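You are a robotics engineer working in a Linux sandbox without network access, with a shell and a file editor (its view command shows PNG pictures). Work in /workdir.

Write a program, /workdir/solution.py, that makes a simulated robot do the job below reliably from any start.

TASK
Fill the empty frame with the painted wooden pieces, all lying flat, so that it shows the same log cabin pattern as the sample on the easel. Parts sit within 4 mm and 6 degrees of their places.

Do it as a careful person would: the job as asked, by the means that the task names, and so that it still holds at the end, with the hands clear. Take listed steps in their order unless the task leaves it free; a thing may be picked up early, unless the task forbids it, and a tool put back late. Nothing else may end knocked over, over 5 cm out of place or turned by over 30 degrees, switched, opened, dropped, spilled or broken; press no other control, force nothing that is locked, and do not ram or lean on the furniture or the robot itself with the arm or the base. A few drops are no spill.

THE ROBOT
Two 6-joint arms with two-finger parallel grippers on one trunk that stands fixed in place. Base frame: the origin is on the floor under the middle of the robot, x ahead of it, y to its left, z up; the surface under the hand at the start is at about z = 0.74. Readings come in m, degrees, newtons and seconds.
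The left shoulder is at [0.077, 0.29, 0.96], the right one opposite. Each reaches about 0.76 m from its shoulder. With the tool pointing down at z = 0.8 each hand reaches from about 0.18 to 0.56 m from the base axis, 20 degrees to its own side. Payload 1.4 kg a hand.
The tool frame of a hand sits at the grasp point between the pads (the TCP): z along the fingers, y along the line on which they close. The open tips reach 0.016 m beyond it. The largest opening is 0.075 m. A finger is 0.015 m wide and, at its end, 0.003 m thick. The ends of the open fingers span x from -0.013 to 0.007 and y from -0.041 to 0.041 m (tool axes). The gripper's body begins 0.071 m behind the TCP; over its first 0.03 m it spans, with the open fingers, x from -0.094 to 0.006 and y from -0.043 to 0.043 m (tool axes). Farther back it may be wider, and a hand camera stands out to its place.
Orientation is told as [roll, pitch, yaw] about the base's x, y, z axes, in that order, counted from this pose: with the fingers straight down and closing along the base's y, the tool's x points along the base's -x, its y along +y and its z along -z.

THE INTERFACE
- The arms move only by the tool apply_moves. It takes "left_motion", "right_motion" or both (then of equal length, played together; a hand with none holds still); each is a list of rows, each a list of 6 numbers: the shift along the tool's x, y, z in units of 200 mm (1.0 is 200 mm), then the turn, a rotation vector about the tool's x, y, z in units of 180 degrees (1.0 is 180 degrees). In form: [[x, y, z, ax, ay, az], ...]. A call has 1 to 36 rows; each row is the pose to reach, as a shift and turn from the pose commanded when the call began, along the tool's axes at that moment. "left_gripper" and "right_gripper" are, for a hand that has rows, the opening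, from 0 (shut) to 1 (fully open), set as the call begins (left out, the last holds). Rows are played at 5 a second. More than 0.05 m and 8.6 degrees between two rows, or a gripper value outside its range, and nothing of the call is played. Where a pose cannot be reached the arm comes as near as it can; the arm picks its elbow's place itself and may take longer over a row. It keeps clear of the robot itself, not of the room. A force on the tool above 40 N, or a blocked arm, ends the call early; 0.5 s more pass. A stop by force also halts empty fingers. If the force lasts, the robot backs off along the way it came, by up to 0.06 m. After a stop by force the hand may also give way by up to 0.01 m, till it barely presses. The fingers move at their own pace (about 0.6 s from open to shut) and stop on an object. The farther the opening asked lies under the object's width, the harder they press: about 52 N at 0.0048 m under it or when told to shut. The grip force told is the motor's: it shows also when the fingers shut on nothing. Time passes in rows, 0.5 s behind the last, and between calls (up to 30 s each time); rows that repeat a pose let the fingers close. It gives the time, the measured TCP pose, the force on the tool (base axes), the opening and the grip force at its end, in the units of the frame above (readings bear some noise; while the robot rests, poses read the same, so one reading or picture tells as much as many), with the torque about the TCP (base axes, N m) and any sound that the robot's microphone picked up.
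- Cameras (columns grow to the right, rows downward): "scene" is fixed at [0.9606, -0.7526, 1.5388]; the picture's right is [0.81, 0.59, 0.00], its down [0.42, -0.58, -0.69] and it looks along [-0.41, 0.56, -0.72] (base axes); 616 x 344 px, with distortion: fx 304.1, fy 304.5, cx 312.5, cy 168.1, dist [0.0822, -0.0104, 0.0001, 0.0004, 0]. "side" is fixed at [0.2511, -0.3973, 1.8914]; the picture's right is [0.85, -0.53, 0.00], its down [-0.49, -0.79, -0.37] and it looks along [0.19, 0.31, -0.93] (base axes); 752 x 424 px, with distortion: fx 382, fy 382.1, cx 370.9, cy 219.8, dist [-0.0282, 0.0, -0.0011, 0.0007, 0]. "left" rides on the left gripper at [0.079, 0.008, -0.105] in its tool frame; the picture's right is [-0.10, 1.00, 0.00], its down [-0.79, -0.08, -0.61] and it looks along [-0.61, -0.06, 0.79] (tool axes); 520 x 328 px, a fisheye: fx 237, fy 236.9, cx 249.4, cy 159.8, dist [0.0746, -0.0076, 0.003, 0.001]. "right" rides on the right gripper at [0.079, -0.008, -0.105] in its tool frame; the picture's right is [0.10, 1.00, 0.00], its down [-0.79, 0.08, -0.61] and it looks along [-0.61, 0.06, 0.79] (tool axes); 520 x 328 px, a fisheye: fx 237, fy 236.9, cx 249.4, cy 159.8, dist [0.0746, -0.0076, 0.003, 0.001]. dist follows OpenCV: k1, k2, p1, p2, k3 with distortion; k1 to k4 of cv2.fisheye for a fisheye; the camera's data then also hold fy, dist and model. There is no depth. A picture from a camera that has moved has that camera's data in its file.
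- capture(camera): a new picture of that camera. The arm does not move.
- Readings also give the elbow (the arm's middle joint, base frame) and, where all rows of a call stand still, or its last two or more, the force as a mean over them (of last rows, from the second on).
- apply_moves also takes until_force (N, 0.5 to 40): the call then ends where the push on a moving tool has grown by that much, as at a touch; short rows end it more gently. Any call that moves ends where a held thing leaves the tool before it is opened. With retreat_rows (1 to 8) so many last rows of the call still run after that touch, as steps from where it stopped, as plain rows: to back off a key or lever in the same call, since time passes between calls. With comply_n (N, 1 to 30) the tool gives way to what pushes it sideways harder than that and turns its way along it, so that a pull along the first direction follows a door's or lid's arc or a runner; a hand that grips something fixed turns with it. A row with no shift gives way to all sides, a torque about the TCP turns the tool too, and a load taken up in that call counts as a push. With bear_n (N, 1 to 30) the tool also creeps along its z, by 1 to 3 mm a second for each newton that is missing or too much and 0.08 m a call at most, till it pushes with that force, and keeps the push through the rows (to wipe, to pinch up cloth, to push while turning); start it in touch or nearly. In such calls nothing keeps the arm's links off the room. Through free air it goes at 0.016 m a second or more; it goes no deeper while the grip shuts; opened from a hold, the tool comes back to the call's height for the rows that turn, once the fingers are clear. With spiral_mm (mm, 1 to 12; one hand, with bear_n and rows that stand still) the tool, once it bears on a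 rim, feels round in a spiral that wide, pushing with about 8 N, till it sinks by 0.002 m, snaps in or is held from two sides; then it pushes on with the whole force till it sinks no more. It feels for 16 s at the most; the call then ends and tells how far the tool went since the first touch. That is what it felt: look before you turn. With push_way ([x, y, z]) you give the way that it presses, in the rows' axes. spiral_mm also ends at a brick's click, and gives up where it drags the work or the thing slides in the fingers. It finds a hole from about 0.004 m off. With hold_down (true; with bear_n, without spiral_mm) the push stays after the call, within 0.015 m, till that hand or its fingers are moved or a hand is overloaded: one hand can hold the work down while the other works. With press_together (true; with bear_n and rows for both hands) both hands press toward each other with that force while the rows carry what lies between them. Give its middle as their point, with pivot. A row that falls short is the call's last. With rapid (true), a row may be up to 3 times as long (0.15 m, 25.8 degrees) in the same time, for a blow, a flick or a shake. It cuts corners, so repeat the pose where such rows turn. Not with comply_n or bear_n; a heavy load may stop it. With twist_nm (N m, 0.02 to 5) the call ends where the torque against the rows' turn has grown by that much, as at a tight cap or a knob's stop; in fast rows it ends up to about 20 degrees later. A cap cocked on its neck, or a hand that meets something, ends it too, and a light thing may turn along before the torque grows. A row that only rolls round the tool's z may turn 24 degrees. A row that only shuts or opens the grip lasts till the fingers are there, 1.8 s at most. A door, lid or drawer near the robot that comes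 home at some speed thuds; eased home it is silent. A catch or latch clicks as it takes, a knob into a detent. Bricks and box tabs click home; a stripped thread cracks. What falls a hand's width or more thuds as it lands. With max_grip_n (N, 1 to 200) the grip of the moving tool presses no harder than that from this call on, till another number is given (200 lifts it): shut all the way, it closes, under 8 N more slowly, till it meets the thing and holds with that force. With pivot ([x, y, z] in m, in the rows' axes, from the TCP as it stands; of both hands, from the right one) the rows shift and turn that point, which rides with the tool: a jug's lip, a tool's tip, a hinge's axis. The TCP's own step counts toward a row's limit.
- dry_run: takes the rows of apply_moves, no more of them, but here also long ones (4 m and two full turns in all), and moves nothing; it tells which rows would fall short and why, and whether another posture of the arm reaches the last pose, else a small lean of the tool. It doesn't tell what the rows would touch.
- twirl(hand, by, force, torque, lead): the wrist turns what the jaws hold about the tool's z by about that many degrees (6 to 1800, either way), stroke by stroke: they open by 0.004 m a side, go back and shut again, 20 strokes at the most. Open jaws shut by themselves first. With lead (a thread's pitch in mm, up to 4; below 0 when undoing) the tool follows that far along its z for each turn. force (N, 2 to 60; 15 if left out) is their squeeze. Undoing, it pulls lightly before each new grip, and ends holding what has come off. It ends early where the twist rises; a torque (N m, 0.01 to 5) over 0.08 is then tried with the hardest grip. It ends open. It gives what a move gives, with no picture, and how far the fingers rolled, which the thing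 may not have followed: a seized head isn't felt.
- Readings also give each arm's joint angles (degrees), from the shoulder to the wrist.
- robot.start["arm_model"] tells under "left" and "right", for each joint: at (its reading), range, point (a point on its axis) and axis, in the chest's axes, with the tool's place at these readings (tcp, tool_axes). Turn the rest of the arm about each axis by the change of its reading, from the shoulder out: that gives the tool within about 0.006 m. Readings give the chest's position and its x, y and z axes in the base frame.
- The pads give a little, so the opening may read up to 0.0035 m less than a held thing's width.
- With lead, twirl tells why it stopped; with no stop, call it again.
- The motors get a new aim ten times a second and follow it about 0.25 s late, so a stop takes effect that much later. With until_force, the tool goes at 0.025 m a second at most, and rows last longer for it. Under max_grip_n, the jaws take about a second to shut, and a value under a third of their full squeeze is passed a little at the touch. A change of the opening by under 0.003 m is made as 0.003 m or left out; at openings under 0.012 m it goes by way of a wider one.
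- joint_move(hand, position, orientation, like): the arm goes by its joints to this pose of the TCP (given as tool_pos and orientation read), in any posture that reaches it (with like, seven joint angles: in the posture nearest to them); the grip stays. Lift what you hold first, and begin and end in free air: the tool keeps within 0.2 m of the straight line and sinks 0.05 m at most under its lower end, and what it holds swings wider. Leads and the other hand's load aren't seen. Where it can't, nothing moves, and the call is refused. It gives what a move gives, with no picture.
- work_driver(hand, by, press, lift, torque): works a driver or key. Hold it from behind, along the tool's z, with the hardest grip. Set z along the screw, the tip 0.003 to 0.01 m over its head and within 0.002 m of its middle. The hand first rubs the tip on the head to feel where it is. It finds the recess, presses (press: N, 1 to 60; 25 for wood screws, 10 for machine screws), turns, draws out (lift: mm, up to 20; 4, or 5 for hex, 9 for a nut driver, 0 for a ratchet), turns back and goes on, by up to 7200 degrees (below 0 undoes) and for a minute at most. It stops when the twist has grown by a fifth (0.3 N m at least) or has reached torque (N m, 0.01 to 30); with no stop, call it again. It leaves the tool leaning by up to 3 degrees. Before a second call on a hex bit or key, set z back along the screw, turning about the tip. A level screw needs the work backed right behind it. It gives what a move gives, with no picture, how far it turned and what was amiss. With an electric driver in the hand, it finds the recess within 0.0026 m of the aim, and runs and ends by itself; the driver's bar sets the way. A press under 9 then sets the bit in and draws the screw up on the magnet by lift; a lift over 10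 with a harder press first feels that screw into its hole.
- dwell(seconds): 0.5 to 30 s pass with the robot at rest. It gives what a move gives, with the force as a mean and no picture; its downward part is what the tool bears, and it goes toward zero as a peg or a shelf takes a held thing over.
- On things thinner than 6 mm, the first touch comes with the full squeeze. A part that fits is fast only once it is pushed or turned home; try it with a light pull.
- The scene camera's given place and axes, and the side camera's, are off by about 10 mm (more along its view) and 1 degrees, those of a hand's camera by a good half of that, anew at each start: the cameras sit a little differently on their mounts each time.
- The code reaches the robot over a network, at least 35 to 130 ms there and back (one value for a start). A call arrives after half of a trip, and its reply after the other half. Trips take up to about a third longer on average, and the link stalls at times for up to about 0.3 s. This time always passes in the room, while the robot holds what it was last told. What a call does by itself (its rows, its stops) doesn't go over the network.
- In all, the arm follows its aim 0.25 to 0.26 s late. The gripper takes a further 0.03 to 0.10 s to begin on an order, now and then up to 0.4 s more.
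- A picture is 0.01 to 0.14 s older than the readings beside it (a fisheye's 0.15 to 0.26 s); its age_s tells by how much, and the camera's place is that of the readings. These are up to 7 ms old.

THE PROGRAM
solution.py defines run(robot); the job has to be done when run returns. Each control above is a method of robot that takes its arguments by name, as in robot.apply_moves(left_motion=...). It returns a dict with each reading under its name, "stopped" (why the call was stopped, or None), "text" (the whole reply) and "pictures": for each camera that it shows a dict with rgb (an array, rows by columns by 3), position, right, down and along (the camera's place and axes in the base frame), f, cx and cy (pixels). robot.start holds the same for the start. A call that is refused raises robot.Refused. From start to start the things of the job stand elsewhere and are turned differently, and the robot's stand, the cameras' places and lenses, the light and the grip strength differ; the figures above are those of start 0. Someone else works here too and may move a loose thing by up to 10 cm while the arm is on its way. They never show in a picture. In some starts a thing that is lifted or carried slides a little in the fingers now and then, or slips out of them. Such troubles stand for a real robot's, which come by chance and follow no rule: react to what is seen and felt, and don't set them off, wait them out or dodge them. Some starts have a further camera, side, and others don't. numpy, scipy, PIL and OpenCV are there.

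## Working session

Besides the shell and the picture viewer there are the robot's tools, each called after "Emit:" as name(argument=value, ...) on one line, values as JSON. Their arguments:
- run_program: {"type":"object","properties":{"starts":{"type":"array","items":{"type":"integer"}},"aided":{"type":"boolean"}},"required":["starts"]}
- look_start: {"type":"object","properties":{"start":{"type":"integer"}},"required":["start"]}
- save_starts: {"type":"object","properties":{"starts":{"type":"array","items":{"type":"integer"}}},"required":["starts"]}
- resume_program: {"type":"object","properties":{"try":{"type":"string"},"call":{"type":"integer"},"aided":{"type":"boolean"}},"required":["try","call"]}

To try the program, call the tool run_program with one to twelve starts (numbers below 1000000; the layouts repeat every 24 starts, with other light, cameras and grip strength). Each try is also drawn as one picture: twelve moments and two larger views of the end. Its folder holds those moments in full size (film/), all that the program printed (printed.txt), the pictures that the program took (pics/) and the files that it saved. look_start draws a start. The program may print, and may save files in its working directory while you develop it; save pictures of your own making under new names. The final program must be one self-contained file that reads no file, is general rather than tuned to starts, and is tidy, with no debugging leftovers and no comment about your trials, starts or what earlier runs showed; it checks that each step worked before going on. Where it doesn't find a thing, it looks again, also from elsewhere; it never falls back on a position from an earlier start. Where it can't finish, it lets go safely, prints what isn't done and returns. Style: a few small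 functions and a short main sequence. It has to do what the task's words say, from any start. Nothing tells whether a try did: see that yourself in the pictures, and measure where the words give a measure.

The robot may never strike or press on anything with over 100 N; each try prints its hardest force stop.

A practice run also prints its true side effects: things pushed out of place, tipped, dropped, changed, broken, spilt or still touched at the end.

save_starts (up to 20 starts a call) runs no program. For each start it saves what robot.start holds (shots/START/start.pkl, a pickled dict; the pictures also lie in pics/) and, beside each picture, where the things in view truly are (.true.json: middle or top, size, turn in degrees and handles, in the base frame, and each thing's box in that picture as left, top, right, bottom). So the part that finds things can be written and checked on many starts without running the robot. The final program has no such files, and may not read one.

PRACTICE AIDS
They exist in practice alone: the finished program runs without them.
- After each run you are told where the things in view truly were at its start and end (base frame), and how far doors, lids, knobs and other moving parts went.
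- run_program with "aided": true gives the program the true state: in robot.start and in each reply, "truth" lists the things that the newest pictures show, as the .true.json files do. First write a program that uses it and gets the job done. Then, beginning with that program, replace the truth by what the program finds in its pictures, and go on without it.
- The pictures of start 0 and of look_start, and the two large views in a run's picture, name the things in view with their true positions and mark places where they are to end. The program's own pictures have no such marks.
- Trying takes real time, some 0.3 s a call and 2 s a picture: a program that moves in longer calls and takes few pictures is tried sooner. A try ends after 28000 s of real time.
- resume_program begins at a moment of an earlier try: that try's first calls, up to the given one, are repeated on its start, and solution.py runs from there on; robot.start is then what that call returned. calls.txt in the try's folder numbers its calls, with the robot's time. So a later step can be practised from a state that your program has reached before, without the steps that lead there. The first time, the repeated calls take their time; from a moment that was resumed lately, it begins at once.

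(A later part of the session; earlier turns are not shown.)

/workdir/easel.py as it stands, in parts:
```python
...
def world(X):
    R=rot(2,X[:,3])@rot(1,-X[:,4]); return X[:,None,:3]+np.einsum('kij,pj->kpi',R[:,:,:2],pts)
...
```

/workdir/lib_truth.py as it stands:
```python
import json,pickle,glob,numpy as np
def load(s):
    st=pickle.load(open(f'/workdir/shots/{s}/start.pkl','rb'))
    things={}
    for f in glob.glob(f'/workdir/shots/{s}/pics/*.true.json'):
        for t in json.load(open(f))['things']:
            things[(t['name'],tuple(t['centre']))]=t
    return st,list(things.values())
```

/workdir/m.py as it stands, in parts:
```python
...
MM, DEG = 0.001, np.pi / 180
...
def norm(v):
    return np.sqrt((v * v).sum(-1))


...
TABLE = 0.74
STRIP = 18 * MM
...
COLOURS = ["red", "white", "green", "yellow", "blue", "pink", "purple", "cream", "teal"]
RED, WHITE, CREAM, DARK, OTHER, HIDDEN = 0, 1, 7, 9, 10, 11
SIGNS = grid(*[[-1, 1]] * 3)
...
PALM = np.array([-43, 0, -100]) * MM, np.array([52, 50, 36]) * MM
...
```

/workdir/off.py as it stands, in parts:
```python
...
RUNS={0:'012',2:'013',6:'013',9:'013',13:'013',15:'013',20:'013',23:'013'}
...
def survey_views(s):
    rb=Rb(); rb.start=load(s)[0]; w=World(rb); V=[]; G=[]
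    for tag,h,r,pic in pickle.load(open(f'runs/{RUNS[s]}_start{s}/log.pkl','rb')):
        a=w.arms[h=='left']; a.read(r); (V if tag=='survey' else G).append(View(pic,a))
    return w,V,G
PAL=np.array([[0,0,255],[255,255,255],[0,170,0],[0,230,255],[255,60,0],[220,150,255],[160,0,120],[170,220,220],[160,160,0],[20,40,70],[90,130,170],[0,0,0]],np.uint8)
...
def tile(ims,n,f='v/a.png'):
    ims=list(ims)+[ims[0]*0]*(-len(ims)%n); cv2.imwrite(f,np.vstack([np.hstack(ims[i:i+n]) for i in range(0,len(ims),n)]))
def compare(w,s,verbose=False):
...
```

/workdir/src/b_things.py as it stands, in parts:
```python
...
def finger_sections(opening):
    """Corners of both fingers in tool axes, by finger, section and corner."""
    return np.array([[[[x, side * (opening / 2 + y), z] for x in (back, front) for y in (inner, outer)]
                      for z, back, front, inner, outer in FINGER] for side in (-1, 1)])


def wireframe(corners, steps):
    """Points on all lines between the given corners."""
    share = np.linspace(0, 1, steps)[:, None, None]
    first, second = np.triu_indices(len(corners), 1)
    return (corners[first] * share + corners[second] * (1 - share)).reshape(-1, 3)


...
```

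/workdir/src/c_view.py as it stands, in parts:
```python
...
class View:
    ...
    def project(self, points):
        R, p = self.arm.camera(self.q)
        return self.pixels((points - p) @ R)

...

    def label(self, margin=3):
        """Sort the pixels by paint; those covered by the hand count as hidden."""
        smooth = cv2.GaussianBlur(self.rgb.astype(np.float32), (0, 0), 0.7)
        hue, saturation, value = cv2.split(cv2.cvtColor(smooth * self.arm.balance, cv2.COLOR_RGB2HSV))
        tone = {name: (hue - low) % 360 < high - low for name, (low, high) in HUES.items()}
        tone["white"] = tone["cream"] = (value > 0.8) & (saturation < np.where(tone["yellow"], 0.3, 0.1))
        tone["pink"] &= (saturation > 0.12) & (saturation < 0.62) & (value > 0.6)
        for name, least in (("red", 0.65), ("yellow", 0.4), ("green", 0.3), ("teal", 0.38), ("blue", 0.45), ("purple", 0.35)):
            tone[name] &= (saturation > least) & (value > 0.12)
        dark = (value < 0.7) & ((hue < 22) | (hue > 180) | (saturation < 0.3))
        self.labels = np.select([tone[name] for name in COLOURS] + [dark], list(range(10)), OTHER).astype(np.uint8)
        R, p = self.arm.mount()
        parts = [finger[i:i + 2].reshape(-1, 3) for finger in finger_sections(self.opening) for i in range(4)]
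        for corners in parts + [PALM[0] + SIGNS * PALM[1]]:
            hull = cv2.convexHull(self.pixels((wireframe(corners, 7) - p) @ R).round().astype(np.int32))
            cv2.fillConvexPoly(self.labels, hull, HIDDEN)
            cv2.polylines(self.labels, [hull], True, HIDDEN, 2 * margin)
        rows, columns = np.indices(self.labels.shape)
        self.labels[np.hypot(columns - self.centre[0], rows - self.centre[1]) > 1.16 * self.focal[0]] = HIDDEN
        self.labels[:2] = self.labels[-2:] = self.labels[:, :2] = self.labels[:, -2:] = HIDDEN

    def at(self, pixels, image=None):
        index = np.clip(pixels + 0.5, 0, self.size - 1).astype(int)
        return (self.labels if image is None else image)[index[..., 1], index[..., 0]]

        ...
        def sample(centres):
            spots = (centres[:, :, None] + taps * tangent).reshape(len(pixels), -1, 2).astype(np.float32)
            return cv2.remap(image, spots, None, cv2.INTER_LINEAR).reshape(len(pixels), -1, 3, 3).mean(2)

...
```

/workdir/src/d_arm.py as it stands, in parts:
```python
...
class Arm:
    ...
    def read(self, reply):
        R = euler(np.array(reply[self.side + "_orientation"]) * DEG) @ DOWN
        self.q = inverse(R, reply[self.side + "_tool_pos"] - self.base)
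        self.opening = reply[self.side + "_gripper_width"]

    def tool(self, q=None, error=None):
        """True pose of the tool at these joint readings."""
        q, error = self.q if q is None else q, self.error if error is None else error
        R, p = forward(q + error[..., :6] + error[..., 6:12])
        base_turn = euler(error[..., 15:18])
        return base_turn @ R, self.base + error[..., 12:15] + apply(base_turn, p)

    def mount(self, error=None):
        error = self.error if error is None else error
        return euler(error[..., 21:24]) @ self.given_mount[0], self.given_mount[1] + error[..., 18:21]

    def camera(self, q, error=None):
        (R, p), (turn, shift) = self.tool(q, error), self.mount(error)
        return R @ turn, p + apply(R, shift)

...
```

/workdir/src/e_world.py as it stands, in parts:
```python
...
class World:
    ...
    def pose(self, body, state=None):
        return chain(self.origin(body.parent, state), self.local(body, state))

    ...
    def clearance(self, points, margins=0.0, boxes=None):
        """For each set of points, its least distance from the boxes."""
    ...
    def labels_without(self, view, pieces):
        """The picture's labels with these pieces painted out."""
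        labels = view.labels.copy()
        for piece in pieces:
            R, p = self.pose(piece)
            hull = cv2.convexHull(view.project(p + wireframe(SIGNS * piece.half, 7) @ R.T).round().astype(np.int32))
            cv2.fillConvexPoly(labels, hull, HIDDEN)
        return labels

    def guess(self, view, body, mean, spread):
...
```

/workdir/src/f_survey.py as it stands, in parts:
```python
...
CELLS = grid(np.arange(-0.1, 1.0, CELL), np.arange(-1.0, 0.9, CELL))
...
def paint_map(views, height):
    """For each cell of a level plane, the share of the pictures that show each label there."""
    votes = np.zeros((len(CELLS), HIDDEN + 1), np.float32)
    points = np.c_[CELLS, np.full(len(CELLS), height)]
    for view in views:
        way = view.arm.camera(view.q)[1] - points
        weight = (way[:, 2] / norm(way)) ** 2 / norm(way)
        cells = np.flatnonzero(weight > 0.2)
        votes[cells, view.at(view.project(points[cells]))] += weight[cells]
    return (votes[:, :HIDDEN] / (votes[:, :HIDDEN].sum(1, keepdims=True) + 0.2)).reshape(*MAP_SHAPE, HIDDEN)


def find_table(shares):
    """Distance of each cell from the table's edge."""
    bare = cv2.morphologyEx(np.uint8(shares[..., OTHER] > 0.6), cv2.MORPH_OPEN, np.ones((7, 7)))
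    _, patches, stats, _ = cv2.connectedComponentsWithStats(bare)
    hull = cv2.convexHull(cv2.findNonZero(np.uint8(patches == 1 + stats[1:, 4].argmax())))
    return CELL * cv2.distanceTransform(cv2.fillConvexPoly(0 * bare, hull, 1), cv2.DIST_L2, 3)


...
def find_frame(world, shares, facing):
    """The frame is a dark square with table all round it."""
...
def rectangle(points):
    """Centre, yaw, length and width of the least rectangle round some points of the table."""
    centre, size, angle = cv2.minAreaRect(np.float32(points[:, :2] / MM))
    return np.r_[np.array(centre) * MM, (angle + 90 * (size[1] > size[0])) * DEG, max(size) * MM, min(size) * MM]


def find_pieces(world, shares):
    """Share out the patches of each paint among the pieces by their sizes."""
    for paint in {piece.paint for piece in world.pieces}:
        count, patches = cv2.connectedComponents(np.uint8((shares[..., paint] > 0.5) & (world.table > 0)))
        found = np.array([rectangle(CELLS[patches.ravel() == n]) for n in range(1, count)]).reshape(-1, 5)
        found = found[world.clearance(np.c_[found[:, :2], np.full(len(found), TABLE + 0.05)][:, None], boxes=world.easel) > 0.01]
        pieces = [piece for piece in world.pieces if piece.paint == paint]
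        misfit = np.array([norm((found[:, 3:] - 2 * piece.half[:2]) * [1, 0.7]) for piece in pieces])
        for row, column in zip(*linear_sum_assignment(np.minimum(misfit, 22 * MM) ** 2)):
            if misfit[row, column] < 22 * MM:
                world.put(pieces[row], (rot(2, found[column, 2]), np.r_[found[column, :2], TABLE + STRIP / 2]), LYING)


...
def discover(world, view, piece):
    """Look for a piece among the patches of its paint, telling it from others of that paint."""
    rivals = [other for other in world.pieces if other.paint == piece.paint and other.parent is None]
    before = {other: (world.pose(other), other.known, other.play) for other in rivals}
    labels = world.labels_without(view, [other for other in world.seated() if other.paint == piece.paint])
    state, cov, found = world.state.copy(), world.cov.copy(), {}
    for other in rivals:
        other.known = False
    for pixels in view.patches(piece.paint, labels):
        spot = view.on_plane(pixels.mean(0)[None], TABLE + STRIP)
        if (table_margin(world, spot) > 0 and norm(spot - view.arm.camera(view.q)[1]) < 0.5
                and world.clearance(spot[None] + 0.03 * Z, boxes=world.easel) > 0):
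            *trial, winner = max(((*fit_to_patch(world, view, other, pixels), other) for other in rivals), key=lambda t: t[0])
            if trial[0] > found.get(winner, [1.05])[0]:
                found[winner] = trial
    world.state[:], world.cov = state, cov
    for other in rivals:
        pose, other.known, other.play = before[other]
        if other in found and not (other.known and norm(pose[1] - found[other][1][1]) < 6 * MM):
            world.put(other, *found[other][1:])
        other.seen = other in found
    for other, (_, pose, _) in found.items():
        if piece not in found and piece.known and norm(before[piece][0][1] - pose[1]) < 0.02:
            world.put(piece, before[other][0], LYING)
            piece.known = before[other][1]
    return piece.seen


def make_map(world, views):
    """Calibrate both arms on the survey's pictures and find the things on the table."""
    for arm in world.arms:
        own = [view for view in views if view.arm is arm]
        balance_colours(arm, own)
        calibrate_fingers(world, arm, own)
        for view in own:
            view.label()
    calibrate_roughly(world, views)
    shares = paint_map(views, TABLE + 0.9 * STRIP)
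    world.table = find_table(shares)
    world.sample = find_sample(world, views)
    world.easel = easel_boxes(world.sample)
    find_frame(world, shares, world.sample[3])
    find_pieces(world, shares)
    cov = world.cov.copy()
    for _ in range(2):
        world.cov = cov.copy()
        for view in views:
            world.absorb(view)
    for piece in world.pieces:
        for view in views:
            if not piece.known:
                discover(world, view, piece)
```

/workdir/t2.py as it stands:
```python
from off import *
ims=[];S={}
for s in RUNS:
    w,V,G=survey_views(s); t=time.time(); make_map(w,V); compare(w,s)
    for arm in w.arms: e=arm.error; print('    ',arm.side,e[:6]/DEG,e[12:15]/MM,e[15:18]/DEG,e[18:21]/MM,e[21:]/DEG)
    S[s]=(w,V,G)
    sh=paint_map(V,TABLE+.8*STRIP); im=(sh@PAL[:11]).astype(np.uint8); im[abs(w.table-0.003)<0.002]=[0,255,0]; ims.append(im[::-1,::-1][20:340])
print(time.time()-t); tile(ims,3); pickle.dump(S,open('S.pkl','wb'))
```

```bash
cd /workdir && cat all_truth.txt | head -60; cat > t8.py <<'E'
from off import *
for s in (0,13,15):
    w,V,G=survey_views(s)
    od=m.discover; m.discover=lambda *a:False
    make_map(w,V); m.discover=od
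    compare(w,s)
    sh=paint_map(V,TABLE+.9*STRIP); im=(sh@PAL[:11]).astype(np.uint8)
    count, patches = cv2.connectedComponents(np.uint8((sh[..., WHITE] > 0.5) & (w.table > 0)))
    print(np.array([rectangle(CELLS[patches.ravel() == n]) for n in range(1, count)])*[1e3,1e3,57.3,1e3,1e3])
    print([(t['name'],t['size'][0],t['centre'][:2]) for t in load(s)[1] if t['name'].startswith(('white','cream'))])
    cv2.imwrite(f'v/m{s}.png',cv2.resize(im[::-1,::-1][20:340],None,fx=1.5,fy=1.5))
tile([cv2.imread(f'v/m{s}.png') for s in (0,13,15)],2)
E
python t8.py
```

```text
== 0 ['scene', 'right', 'left', 'side'] [(344, 616, 3), (328, 520, 3), (328, 520, 3), (424, 752, 3)] [0.3073, 0.1282, 1.0078] [0.2561, -0.471, 0.9917] [0.0001, -0.0, 0.96]
    empty frame [0.483, -0.151, 0.747] [0.206, 0.206, 0.014] 179.0 0 {}
    red wooden square [0.427, 0.007, 0.749] [0.036, 0.036, 0.018] -127.0 0 {}
    white wooden strip [0.558, -0.508, 0.749] [0.036, 0.018, 0.018] -44.0 0 {}
    white wooden strip [0.505, 0.035, 0.749] [0.054, 0.018, 0.018] -19.0 0 {}
    green wooden strip [0.294, 0.014, 0.749] [0.054, 0.018, 0.018] 48.0 0 {}
    green wooden strip [0.46, 0.349, 0.749] [0.072, 0.018, 0.018] -97.0 0 {}
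    yellow wooden strip [0.327, 0.178, 0.749] [0.072, 0.018, 0.018] -20.0 0 {}
    yellow wooden strip [0.526, -0.399, 0.749] [0.09, 0.018, 0.018] -106.0 0 {}
    blue wooden strip [0.605, 0.385, 0.749] [0.09, 0.018, 0.018] 80.0 0 {}
    blue wooden strip [0.424, -0.347, 0.749] [0.108, 0.018, 0.018] 69.0 0 {}
    pink wooden strip [0.691, -0.086, 0.749] [0.108, 0.018, 0.018] -43.0 0 {}
    pink wooden strip [0.547, -0.611, 0.749] [0.126, 0.018, 0.018] 128.0 0 {}
    purple wooden strip [0.548, 0.163, 0.749] [0.126, 0.018, 0.018] 116.0 0 {}
    purple wooden strip [0.692, -0.181, 0.749] [0.144, 0.018, 0.018] -9.0 0 {}
    cream wooden strip [0.69, 0.155, 0.749] [0.144, 0.018, 0.018] -153.0 0 {}
    cream wooden strip [0.57, -0.3, 0.749] [0.162, 0.018, 0.018] -6.0 0 {}
== 1 ['scene', 'right', 'left', 'side'] [(344, 616, 3), (328, 520, 3), (328, 520, 3), (424, 752, 3)] [0.2811, 0.4381, 1.0042] [0.2432, -0.486, 1.0148] [-0.0001, 0.0001, 0.9599]
    empty frame [0.569, -0.139, 0.747] [0.206, 0.206, 0.014] 11.0 0 {}
    red wooden square [0.31, 0.06, 0.749] [0.036, 0.036, 0.018] -125.0 0 {}
    white wooden strip [0.322, -0.182, 0.749] [0.036, 0.018, 0.018] -141.0 0 {}
    white wooden strip [0.566, 0.069, 0.749] [0.054, 0.018, 0.018] -141.0 0 {}
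    green wooden strip [0.313, 0.2, 0.749] [0.054, 0.018, 0.018] -22.0 0 {}
    green wooden strip [0.499, 0.038, 0.749] [0.072, 0.018, 0.018] -98.0 0 {}
    yellow wooden strip [0.372, 0.119, 0.749] [0.072, 0.018, 0.018] -83.0 0 {}
    yellow wooden strip [0.449, -0.612, 0.749] [0.09, 0.018, 0.018] -85.0 0 {}
    blue wooden strip [0.375, -0.052, 0.749] [0.09, 0.018, 0.018] -119.0 0 {}
    blue wooden strip [0.665, -0.357, 0.749] [0.108, 0.018, 0.018] 155.0 0 {}
    pink wooden strip [0.33, -0.3, 0.749] [0.108, 0.018, 0.018] -69.0 0 {}
    pink wooden strip [0.323, -0.503, 0.749] [0.126, 0.018, 0.018] 113.0 0 {}
    purple wooden strip [0.507, 0.351, 0.749] [0.126, 0.018, 0.018] -57.0 0 {}
    purple wooden strip [0.476, -0.434, 0.749] [0.144, 0.018, 0.018] 0.0 0 {}
    cream wooden strip [0.506, 0.193, 0.749] [0.144, 0.018, 0.018] 138.0 0 {}
    cream wooden strip [0.464, -0.334, 0.749] [0.162, 0.018, 0.018] 35.0 0 {}
== 2 ['scene', 'right', 'left', 'side'] [(344, 616, 3), (328, 520, 3), (328, 520, 3), (424, 752, 3)] [0.2683, 0.2887, 1.0299] [0.2723, -0.0318, 0.9546] [-0.0001, -0.0001, 0.9598]
    empty frame [0.529, 0.042, 0.747] [0.206, 0.206, 0.014] -88.0 0 {}
    red wooden square [0.707, 0.439, 0.749] [0.036, 0.036, 0.018] -52.0 0 {}
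    white wooden strip [0.281, -0.157, 0.749] [0.036, 0.018, 0.018] -87.0 0 {}
    white wooden strip [0.606, 0.289, 0.749] [0.054, 0.018, 0.018] -19.0 0 {}
    green wooden strip [0.589, 0.504, 0.749] [0.054, 0.018, 0.018] -64.0 0 {}
    green wooden strip [0.615, 0.437, 0.749] [0.072, 0.018, 0.018] -8.0 0 {}
    yellow wooden strip [0.51, 0.334, 0.749] [0.072, 0.018, 0.018] -158.0 0 {}
    yellow wooden strip [0.299, -0.271, 0.749] [0.09, 0.018, 0.018] 139.0 0 {}
    blue wooden strip [0.359, 0.545, 0.749] [0.09, 0.018, 0.018] -90.0 0 {}
    blue wooden strip [0.308, -0.05, 0.749] [0.108, 0.018, 0.018] -18.0 0 {}
    pink wooden strip [0.286, 0.074, 0.749] [0.108, 0.018, 0.018] 132.0 0 {}
    pink wooden strip [0.581, -0.418, 0.749] [0.126, 0.018, 0.018] -36.0 0 {}
    purple wooden strip [0.27, 0.31, 0.749] [0.126, 0.018, 0.018] -108.0 0 {}
    purple wooden strip [0.644, -0.231, 0.749] [0.144, 0.018, 0.018] -110.0 0 {}
    cream wooden strip [0.455, 0.45, 0.749] [0.144, 0.018, 0.018] 119.0 0 {}
    cream wooden strip [0.47, -0.162, 0.749] [0.162, 0.018, 0.018] -45.0 0 {}
== 3 ['scene', 'right', 'left', 'side'] [(344, 616, 3), (328, 520, 3), (328, 520, 3), (424, 752, 3)] [0.3311, 0.2147, 0.9784] [0.2874, -0.4285, 1.0086] [0.0001, 0.0002, 0.96]
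    empty frame [0.381, -0.044, 0.747] [0.206, 0.206, 0.014] -92.0 0 {}
    red wooden square [0.671, 0.177, 0.749] [0.036, 0.036, 0.018] 91.0 0 {}
    white wooden strip [0.446, -0.353, 0.749] [0.036, 0.018, 0.018] -56.0 0 {}
    white wooden strip [0.557, -0.144, 0.749] [0.054, 0.018, 0.018] 26.0 0 {}
    green wooden strip [0.395, 0.431, 0.749] [0.054, 0.018, 0.018] -94.0 0 {}
    green wooden strip [0.488, 0.407, 0.749] [0.072, 0.018, 0.018] -27.0 0 {}
    yellow wooden strip [0.376, 0.138, 0.749] [0.072, 0.018, 0.018] 57.0 0 {}
    yellow wooden strip [0.693, -0.266, 0.749] [0.09, 0.018, 0.018] 30.0 0 {}
0 missing ['cream0.162'] [] shift [-13.35 -14.14] rot -1.96 err med 1.0 max 3.1 frame 0.0 yaw rms 0.33 scale 0.0040 sample [ 0.85 -0.11  0.85] [-7. 64.]
[[ 493.74   20.1   158.21   52.92   25.63]
 [ 486.95 -307.32  170.55   33.54    9.86]
 [ 527.75 -525.25  135.01   33.94   19.09]
 [ 515.   -313.     90.01   12.     12.  ]
 [ 548.   -316.    170.55   50.31   10.85]
 [ 598.19 -324.15  167.48   48.81    9.76]
 [ 681.07  134.74   25.35  150.4    20.69]]
[('white wooden strip', 0.036, [0.558, -0.508]), ('white wooden strip', 0.054, [0.505, 0.035]), ('cream wooden strip', 0.144, [0.69, 0.155]), ('cream wooden strip', 0.162, [0.57, -0.3])]
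13 missing ['cream0.162'] [] shift [ 3.59 -0.87] rot -0.28 err med 0.7 max 3.3 frame 0.7 yaw rms 0.56 scale 0.0027 sample [ 0.7  -0.08  0.84] [ 0. 61.]
[[ 468.47   73.5   176.2   141.89   19.96]
 [ 441.2  -573.1   153.45   33.54   16.1 ]
 [ 492.61  143.51  141.35   54.35   23.43]]
[('white wooden strip', 0.036, [0.44, -0.573]), ('white wooden strip', 0.054, [0.488, 0.146]), ('cream wooden strip', 0.144, [0.463, 0.075]), ('cream wooden strip', 0.162, [0.716, -0.254])]
15 missing [] [] shift [3.17 5.  ] rot 0.46 err med 1.2 max 664.6 frame 1.1 yaw rms 4.39 scale -0.1152 sample [ 0.59 -0.63  0.85] [-46.  55.]
[[ 244.16 -490.59  138.25  161.92   19.58]
 [ 313.1  -257.2    26.57   37.57   20.12]
 [ 371.   -676.      0.      0.      0.  ]
 [ 389.   -691.      0.      0.      0.  ]
 [ 407.   -700.      0.      0.      0.  ]
 [ 431.   -718.      0.      0.      0.  ]
 [ 447.5  -731.5   135.01    4.24    0.  ]
 [ 456.5  -737.5   135.01    4.24    0.  ]
 [ 539.12 -696.42  123.7    25.79    4.16]
 [ 538.7  -673.9    26.57    6.71    1.34]
 [ 558.08 -718.06  143.14   15.      3.6 ]
 [ 548.   -679.      0.      0.      0.  ]
 [ 572.9  -736.3   116.57    6.71    1.34]
 [ 581.   -746.5   -90.01    3.      0.  ]
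 [ 590.75 -756.25  135.01    8.49    2.12]
 [ 620.7   -58.66  163.31   60.92   24.42]
 [ 599.   -766.      0.      0.      0.  ]
 [ 602.   -772.      0.      0.      0.  ]
 [ 761.23 -216.95   46.79  156.9    22.  ]
 [ 740.   -355.      0.      0.      0.  ]
 [ 743.   -349.      0.      0.      0.  ]
 [ 749.   -475.    180.01    6.      0.  ]
 [ 746.   -469.      0.      0.      0.  ]
 [ 785.    -58.      0.      0.      0.  ]
 [ 834.5  -412.    180.01    3.      0.  ]
 [ 893.   -362.5    90.01  123.    114.  ]
 [ 904.54 -133.69  101.32  118.85   62.36]
 [ 935.   -187.      0.      0.      0.  ]]
[('white wooden strip', 0.036, [0.312, -0.263]), ('white wooden strip', 0.054, [0.623, -0.067]), ('cream wooden strip', 0.144, [0.763, -0.222]), ('cream wooden strip', 0.162, [0.24, -0.496])]
```

```bash
cd /workdir && cat > t8.py <<'E'
from off import *
def errs(w,s):
    for t in load(s%24)[1]:
        n=t['name'].split()[0]; b=w.frame if n=='empty' else [p for p in w.pieces if COLOURS[p.colour]==n and abs(2*p.half[0]-t['size'][0])<.002][0]
        e=norm(w.pose(b)[1][:2]-t['centre'][:2])
        if e>.035 or not b.known: print('   ',n,t['size'][0],b.known,t['centre'],w.pose(b)[1],b.fit)
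for s in (0,13,15):
    w,V,G=survey_views(s)
    od=m.discover; m.discover=lambda *a:False
    make_map(w,V); m.discover=od
    errs(w,s)
    if s==15:
      sh=paint_map(V,TABLE+.9*STRIP)
      for paint in range(9):
        count, patches = cv2.connectedComponents(np.uint8((sh[..., paint] > 0.5) & (w.table > 0)))
        f=np.array([rectangle(CELLS[patches.ravel() == n]) for n in range(1, count)])*[1e3,1e3,57.3,1e3,1e3]
        print(COLOURS[paint],f[f[:,3]>25])
E
python t8.py
```

```text
    pink 0.126 True [0.547, -0.611, 0.749] [ 0.51 -0.63  0.75] 0.860098364753439
    cream 0.162 False [0.57, -0.3, 0.749] [0. 0. 0.] 0.0
    cream 0.162 False [0.716, -0.254, 0.749] [0. 0. 0.] 0.0
    white 0.054 True [0.623, -0.067, 0.749] [ 0.61 -0.72  0.75] 0.0
red [[ 611.   -232.     51.34   46.85   41.23]]
white [[ 244.16 -490.59  138.25  161.92   19.58]
 [ 313.1  -257.2    26.57   37.57   20.12]
 [ 539.12 -696.42  123.7    25.79    4.16]
 [ 620.7   -58.66  163.31   60.92   24.42]
 [ 761.23 -216.95   46.79  156.9    22.  ]
 [ 893.   -362.5    90.01  123.    114.  ]
 [ 904.54 -133.69  101.32  118.85   62.36]]
green [[ 712.55 -365.35   71.57   55.97   32.26]
 [ 751.9   -88.26   68.2    71.86   27.85]]
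yellow [[ 393.63 -555.82  143.98   91.09   22.5 ]
 [ 490.25 -150.25  135.01   74.25   29.7 ]]
blue [[ 138.21 -666.63   83.67  109.     18.22]
 [ 659.12 -610.15   39.81   38.41    2.69]
 [ 683.   -625.    135.01   25.46   16.97]
 [ 732.27  -31.35   56.31   94.02   27.46]]
pink [[ 107.   -479.5    26.57  108.67   18.78]
 [ 196.83 -802.02   96.72  127.24   26.64]
 [ 596.43 -674.51  147.11   69.04   17.19]
 [ 606.69 -734.33  131.64   51.07   10.71]]
purple [[ 203.76 -550.21  119.75  143.26   19.72]
 [ 362.8   -66.34  163.31  124.13   24.14]
 [ 572.   -646.    180.01   30.     24.  ]
 [ 653.35 -602.27   33.69   69.06   40.77]]Traceback (most recent call last):
  File "/workdir/t8.py", line 16, in <module>
    f=np.array([rectangle(CELLS[patches.ravel() == n]) for n in range(1, count)])*[1e3,1e3,57.3,1e3,1e3]
      ~~~~~~~~~~~~~~~~~~~~~~~~~~~~~~~~~~~~~~~~~~~~~~~~~~~~~~~~~~~~~~~~~~~~~~~~~~~^~~~~~~~~~~~~~~~~~~~~~~
ValueError: operands could not be broadcast together with shapes (0,) (5,) 
```

View /workdir/v/a.png

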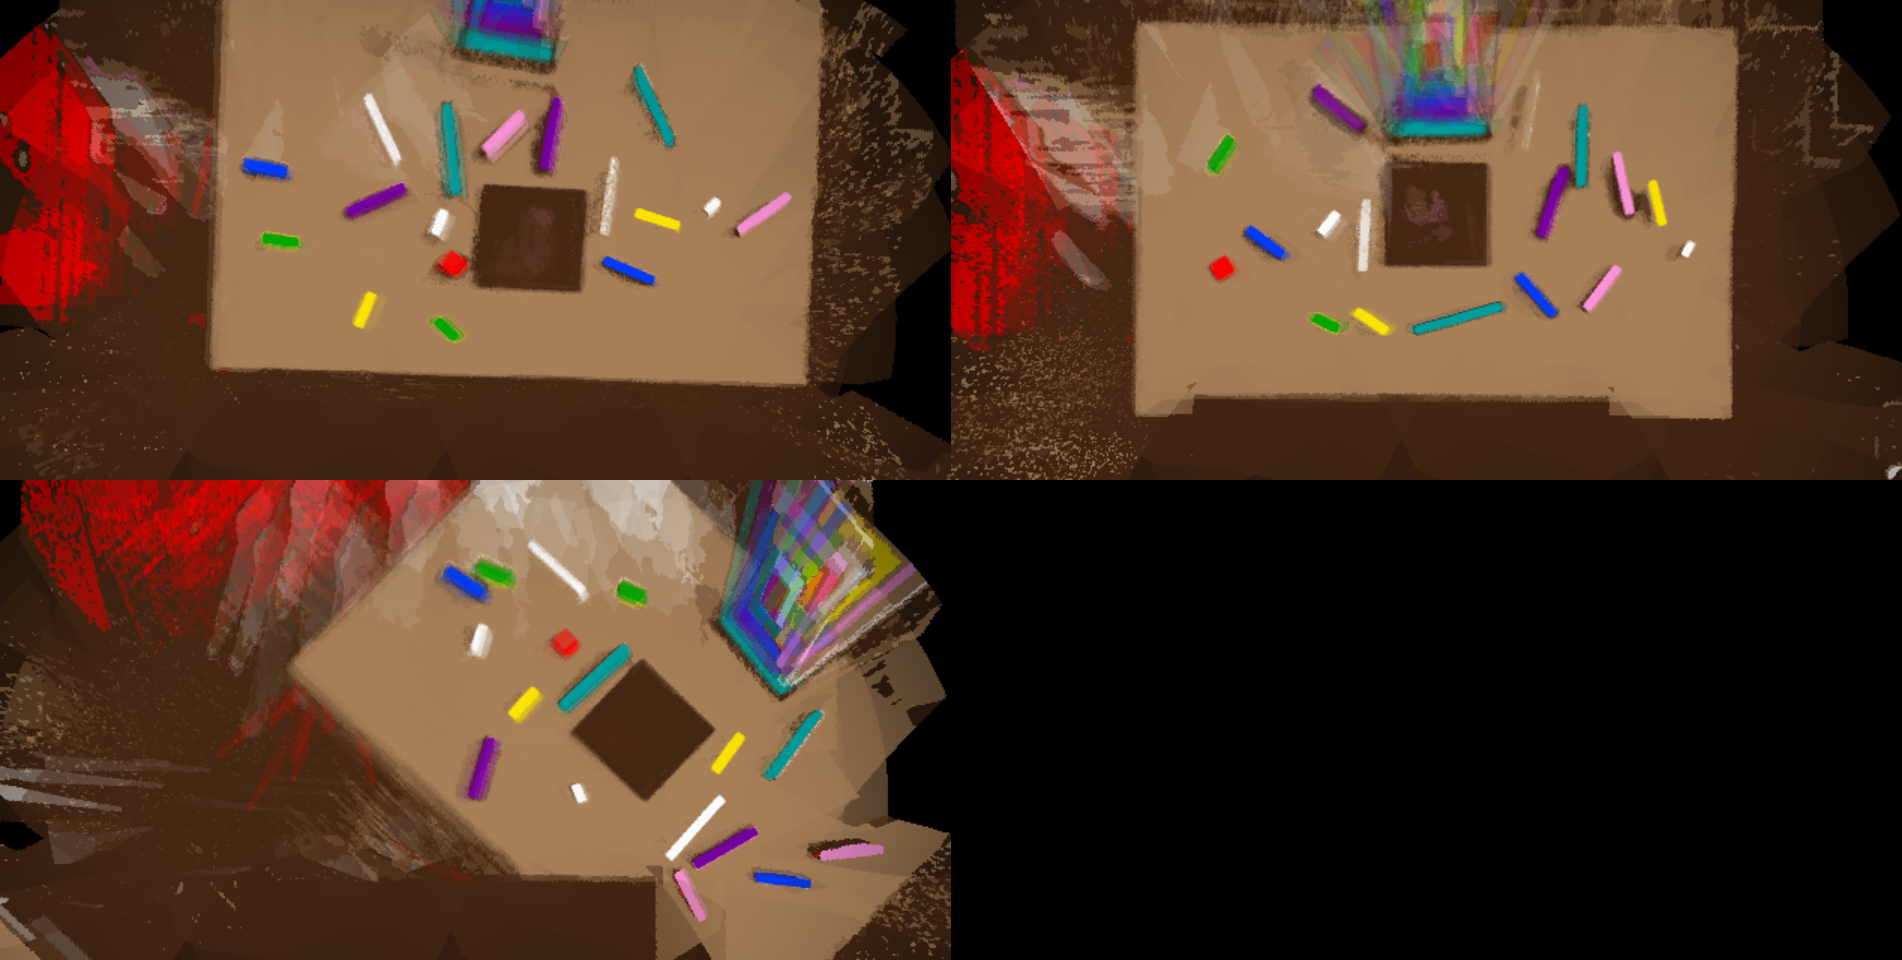

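```bash
cd /workdir && cat > t8.py <<'E'
from off import *
S=pickle.load(open('S.pkl','rb'))
ims=[]
for s in RUNS:
    w,V,G=S[s]
    T=load(s%24)[1]
    # rigid map truth->map
    A=[];B=[]
    for t in T:
        n=t['name'].split()[0]
        if n in('empty','white','cream'): continue
        b=[p for p in w.pieces if COLOURS[p.colour]==n and abs(2*p.half[0]-t['size'][0])<.002][0]
        A.append(w.pose(b)[1][:2]);B.append(t['centre'][:2])
    M,_=cv2.estimateAffinePartial2D(np.float32(B)*1e3,np.float32(A)*1e3)
    for t in T:
        n=t['name'].split()[0]
        if n not in('cream',): continue
        pts=np.array(t['centre'][:2])+np.linspace(-.4,.4,9)[:,None]*t['size'][0]*[np.cos(t['yaw']*DEG),np.sin(t['yaw']*DEG)]
        pts=np.c_[(pts*1e3@M[:,:2].T+M[:,2])/1e3,np.full(9,.758)]
        out=[]
        for v in V:
            way=v.arm.camera(v.q)[1]-pts.mean(0)
            u=v.project(pts)
            if norm(way)<.55 and (v.at(u)!=HIDDEN).all():
                hsv=cv2.cvtColor(cv2.GaussianBlur(v.rgb.astype(np.float32),(0,0),.7)*v.arm.balance,cv2.COLOR_RGB2HSV)
                c=np.median(v.at(u,hsv),0); tb=np.median(v.at(v.project(pts+.03*np.array([-np.sin(t['yaw']*DEG),np.cos(t['yaw']*DEG),-.6])),hsv),0)
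                out.append('%s h%.0f s%.2f v%.2f (tb %.0f %.2f %.2f)'%(v.arm.side[0],*c,*tb))
                if s in(0,13) and t['size'][0]>.15 and len(ims)<12 and norm(way)<.5:
                    c=u.mean(0).astype(int); im=np.pad(v.rgb[...,::-1],((80,80),(80,80),(0,0)))[c[1]:c[1]+160,c[0]:c[0]+160]; ims.append(cv2.resize(im,None,fx=2,fy=2))
        print(s,t['size'][0],' | '.join(out[:5]))
tile(ims,4)
E
python t8.py
```

```text
0 0.144 l h53 s0.12 v1.45 (tb 30 0.57 0.92) | l h52 s0.12 v1.48 (tb 30 0.49 0.95) | l h54 s0.14 v1.40 (tb 29 0.52 0.84) | l h54 s0.12 v1.47 (tb 35 0.32 1.12) | l h53 s0.13 v1.44 (tb 38 0.26 1.25)
0 0.162 r h39 s0.10 v1.28 (tb 24 0.69 0.31) | r h41 s0.10 v1.45 (tb 26 0.62 0.34) | r h41 s0.11 v1.31 (tb 23 0.64 0.25) | r h39 s0.12 v1.28 (tb 22 0.59 0.32) | r h42 s0.11 v1.31 (tb 23 0.54 0.39)
2 0.144 l h48 s0.15 v1.55 (tb 29 0.56 0.89) | l h48 s0.15 v1.56 (tb 28 0.56 0.90) | l h48 s0.14 v1.50 (tb 29 0.57 0.86) | l h47 s0.12 v1.57 (tb 28 0.56 0.90) | l h48 s0.13 v1.57 (tb 29 0.57 0.89)
2 0.162 r h41 s0.12 v1.40 (tb 36 0.14 1.40) | r h43 s0.16 v1.21 (tb 27 0.61 0.56) | r h41 s0.14 v1.34 (tb 27 0.60 0.61) | r h41 s0.13 v1.33 (tb 28 0.57 0.71) | r h40 s0.13 v1.31 (tb 28 0.57 0.63)
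6 0.144 l h48 s0.16 v1.52 (tb 35 0.31 1.05) | l h48 s0.17 v1.40 (tb 48 0.16 1.41) | l h50 s0.18 v1.31 (tb 39 0.23 1.13)
6 0.162 r h44 s0.12 v1.29 (tb 24 0.64 0.33) | r h42 s0.13 v1.47 (tb 24 0.59 0.40) | r h43 s0.13 v1.33 (tb 23 0.63 0.31) | r h43 s0.12 v1.41 (tb 24 0.63 0.38) | r h42 s0.13 v1.44 (tb 24 0.58 0.37)
9 0.144 l h49 s0.11 v1.50 (tb 26 0.61 0.46) | l h49 s0.11 v1.50 (tb 26 0.62 0.45) | l h48 s0.06 v1.42 (tb 26 0.31 0.48) | l h49 s0.10 v1.42 (tb 22 0.49 0.43)
9 0.162 r h219 s0.05 v1.22 (tb 30 0.56 1.02) | r h98 s0.02 v1.18 (tb 28 0.57 0.97) | r h57 s0.10 v1.16 (tb 28 0.58 0.86) | r h88 s0.04 v1.18 (tb 29 0.58 0.96) | r h82 s0.04 v1.18 (tb 29 0.56 0.97)
13 0.144 l h46 s0.12 v1.52 (tb 27 0.64 0.51) | l h48 s0.12 v1.51 (tb 29 0.60 0.51) | l h47 s0.13 v1.45 (tb 26 0.62 0.47) | l h46 s0.12 v1.52 (tb 27 0.60 0.53) | r h34 s0.12 v1.36 (tb 18 0.32 0.62)
13 0.162 r h37 s0.15 v1.32 (tb 29 0.54 1.00) | r h36 s0.15 v1.30 (tb 27 0.49 0.98) | r h36 s0.14 v1.42 (tb 28 0.50 1.09) | r h36 s0.14 v1.41 (tb 29 0.56 1.05)
15 0.144 r h50 s0.14 v1.50 (tb 28 0.53 0.76) | r h64 s0.06 v1.52 (tb 25 0.35 0.90) | r h65 s0.06 v1.67 (tb 28 0.48 0.89) | r h54 s0.14 v1.59 (tb 30 0.56 0.86)
15 0.162 r h60 s0.10 v1.79 (tb 26 0.64 0.46) | r h58 s0.11 v1.63 (tb 27 0.61 0.47) | r h60 s0.11 v1.60 (tb 26 0.68 0.38) | r h59 s0.11 v1.70 (tb 26 0.65 0.48)
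20 0.144 l h59 s0.08 v1.58 (tb 30 0.55 0.98) | l h48 s0.13 v1.46 (tb 30 0.56 0.88) | l h48 s0.13 v1.52 (tb 30 0.55 0.92) | l h52 s0.12 v1.58 (tb 30 0.56 1.00) | l h47 s0.14 v1.52 (tb 30 0.57 0.91)
20 0.162 r h25 s0.01 v1.20 (tb 29 0.56 1.04) | r h24 s0.02 v1.20 (tb 28 0.55 0.98) | r h34 s0.02 v1.20 (tb 28 0.56 0.94) | r h26 s0.02 v1.20 (tb 28 0.52 1.02) | r h37 s0.03 v1.20 (tb 29 0.54 1.01)
23 0.144 l h51 s0.15 v1.49 (tb 26 0.60 0.49) | l h51 s0.13 v1.61 (tb 26 0.53 0.57) | l h51 s0.14 v1.54 (tb 26 0.55 0.49) | l h50 s0.12 v1.50 (tb 18 0.29 0.56) | l h50 s0.14 v1.57 (tb 27 0.62 0.49)
23 0.162 r h48 s0.11 v1.49 (tb 30 0.55 1.13) | r h52 s0.11 v1.42 (tb 313 0.09 0.17) | r h51 s0.13 v1.34 (tb 29 0.55 0.90) | r h50 s0.11 v1.46 (tb 29 0.53 1.04) | r h49 s0.11 v1.50 (tb 29 0.54 1.05)
```

View /workdir/v/a.png

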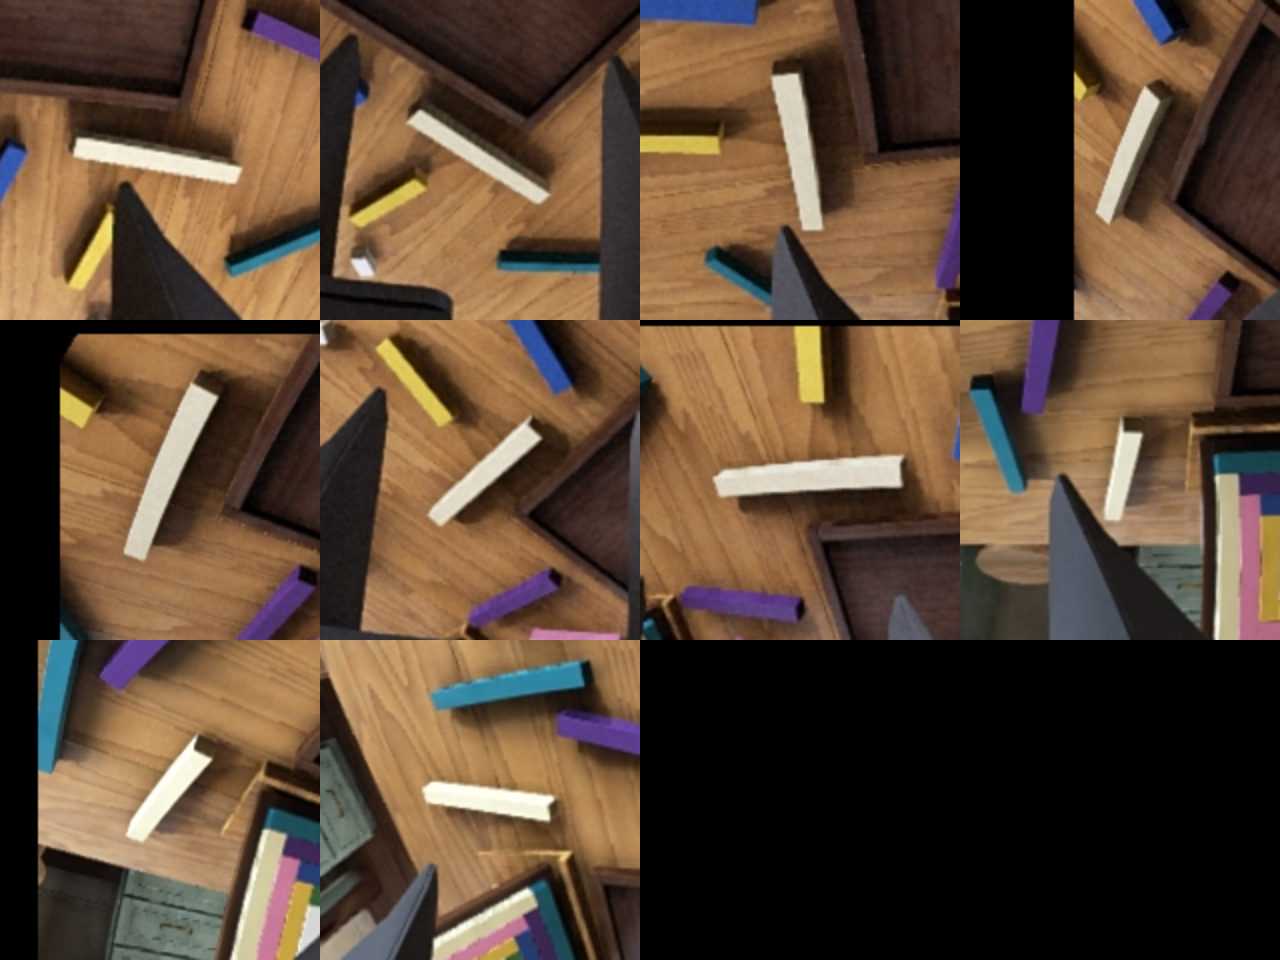

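```bash
cd /workdir && python - <<'E'
import re
def sub(f,a,b):
    s=open(f).read(); assert s.count(a)==1,(f,a,s.count(a)); open(f,'w').write(s.replace(a,b))
sub('src/c_view.py','''(saturation < np.where(tone["yellow"], 0.3, 0.1))''','''(saturation < np.interp(hue, [25, 35, 48, 72, 85], [0.1, 0.2, 0.3, 0.3, 0.1]))''')
sub('src/e_world.py','''        """The picture's labels with these pieces painted out."""
        labels = view.labels.copy()
        for piece in pieces:
            R, p = self.pose(piece)
            hull = cv2.convexHull(view.project(p + wireframe(SIGNS * piece.half, 7) @ R.T).round().astype(np.int32))
            cv2.fillConvexPoly(labels, hull, HIDDEN)
        return labels
''','''        """The picture's labels with the sample and these pieces painted out."""
        labels = view.labels.copy()
        for R, p, half in self.easel[:1] + [(*self.pose(piece), piece.half) for piece in pieces]:
            view.hide(labels, p + SIGNS * half @ R.T)
        return labels
''')
sub('src/c_view.py','''        R, p = self.arm.mount()
        parts = [finger[i:i + 2].reshape(-1, 3) for finger in finger_sections(self.opening) for i in range(4)]
        for corners in parts + [PALM[0] + SIGNS * PALM[1]]:
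            hull = cv2.convexHull(self.pixels((wireframe(corners, 7) - p) @ R).round().astype(np.int32))
            cv2.fillConvexPoly(self.labels, hull, HIDDEN)
            cv2.polylines(self.labels, [hull], True, HIDDEN, 2 * margin)
''','''        R, p = self.arm.tool(self.q)
        parts = [finger[i:i + 2].reshape(-1, 3) for finger in finger_sections(self.opening) for i in range(4)]
        for corners in parts + [PALM[0] + SIGNS * PALM[1]]:
            self.hide(self.labels, p + corners @ R.T, 6)
''')
sub('src/c_view.py','''    def label(self, margin=3):''','''    def hide(self, labels, corners, rim=1):
        """Mark as hidden what the convex body with these corners covers."""
        pixels = self.project(wireframe(corners, 7))
        pixels = pixels[norm(pixels - self.centre) < 1.55 * self.focal[0]]
        if len(pixels):
            hull = cv2.convexHull(pixels.round().astype(np.int32))
            cv2.fillConvexPoly(labels, hull, HIDDEN)
            cv2.polylines(labels, [hull], True, HIDDEN, rim)

    def label(self):''')
sub('src/f_survey.py','''    find_frame(world, shares, world.sample[3])
''','''    for view in views:
        view.labels = world.labels_without(view, [])
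    shares = paint_map(views, TABLE + 0.9 * STRIP)
    find_frame(world, shares, world.sample[3])
''')
sub('src/f_survey.py','''    shares = paint_map(views, TABLE + 0.9 * STRIP)
    world.table = find_table(shares)
''','''    world.table = find_table(paint_map(views, TABLE))
''')
sub('src/f_survey.py','''        found = found[world.clearance(np.c_[found[:, :2], np.full(len(found), TABLE + 0.05)][:, None], boxes=world.easel) > 0.01]
''','')
sub('src/f_survey.py','''            if trial[0] > found.get(winner, [1.05])[0]:''','''            elsewhere = before[winner][1] and winner is not piece and norm(before[winner][0][1] - spot) > 0.03
            if trial[0] > found.get(winner, [1.45 if elsewhere else 1.05])[0]:''')
E
python - <<'E'
import numpy as np
d=[0.0746,-0.0076,0.003,0.001]; a=1.5
print(a*np.polyval(np.r_[d[::-1],1],a*a), 1.4*np.polyval(np.r_[d[::-1],1],1.96))
E
python t2.py | grep -v "^  "
```

```text
1.7837636718749998 1.616112873984
0 missing [] [] shift [-14.35 -13.06] rot -1.95 err med 0.7 max 11.7 frame 11.7 yaw rms 0.32 scale 0.0025 sample [ 0.85 -0.11  0.85] [-8. 60.]
2 missing [] [] shift [-7.91  0.84] rot 0.23 err med 0.5 max 1.1 frame 1.1 yaw rms 0.58 scale 0.0004 sample [0.74 0.14 0.85] [-7. 57.]
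6 missing [] [] shift [-2.97  5.66] rot 0.38 err med 1.2 max 3.7 frame 0.3 yaw rms 0.51 scale 0.0030 sample [ 0.79 -0.02  0.85] [-4. 60.]
9 missing [] [] shift [-15.99   0.79] rot 0.48 err med 1.0 max 2.4 frame 0.3 yaw rms 0.39 scale 0.0030 sample [0.78 0.03 0.85] [19. 61.]
13 missing [] [] shift [ 3.12 -0.93] rot -0.29 err med 0.7 max 3.3 frame 0.6 yaw rms 0.55 scale 0.0025 sample [ 0.7  -0.08  0.84] [ 2. 59.]
15 missing [] [] shift [2.72 4.94] rot 0.47 err med 1.1 max 8.5 frame 1.0 yaw rms 0.75 scale -0.0025 sample [ 0.59 -0.62  0.85] [-52.  61.]
20 missing [] [] shift [-14.     2.42] rot 0.37 err med 1.2 max 2.3 frame 0.3 yaw rms 0.34 scale 0.0036 sample [0.81 0.01 0.85] [-2. 60.]
23 missing [] [] shift [-7.53 12.93] rot 1.67 err med 1.0 max 2.9 frame 0.3 yaw rms 2.06 scale 0.0015 sample [ 0.77 -0.12  0.85] [-3. 58.]
7.170839548110962
```

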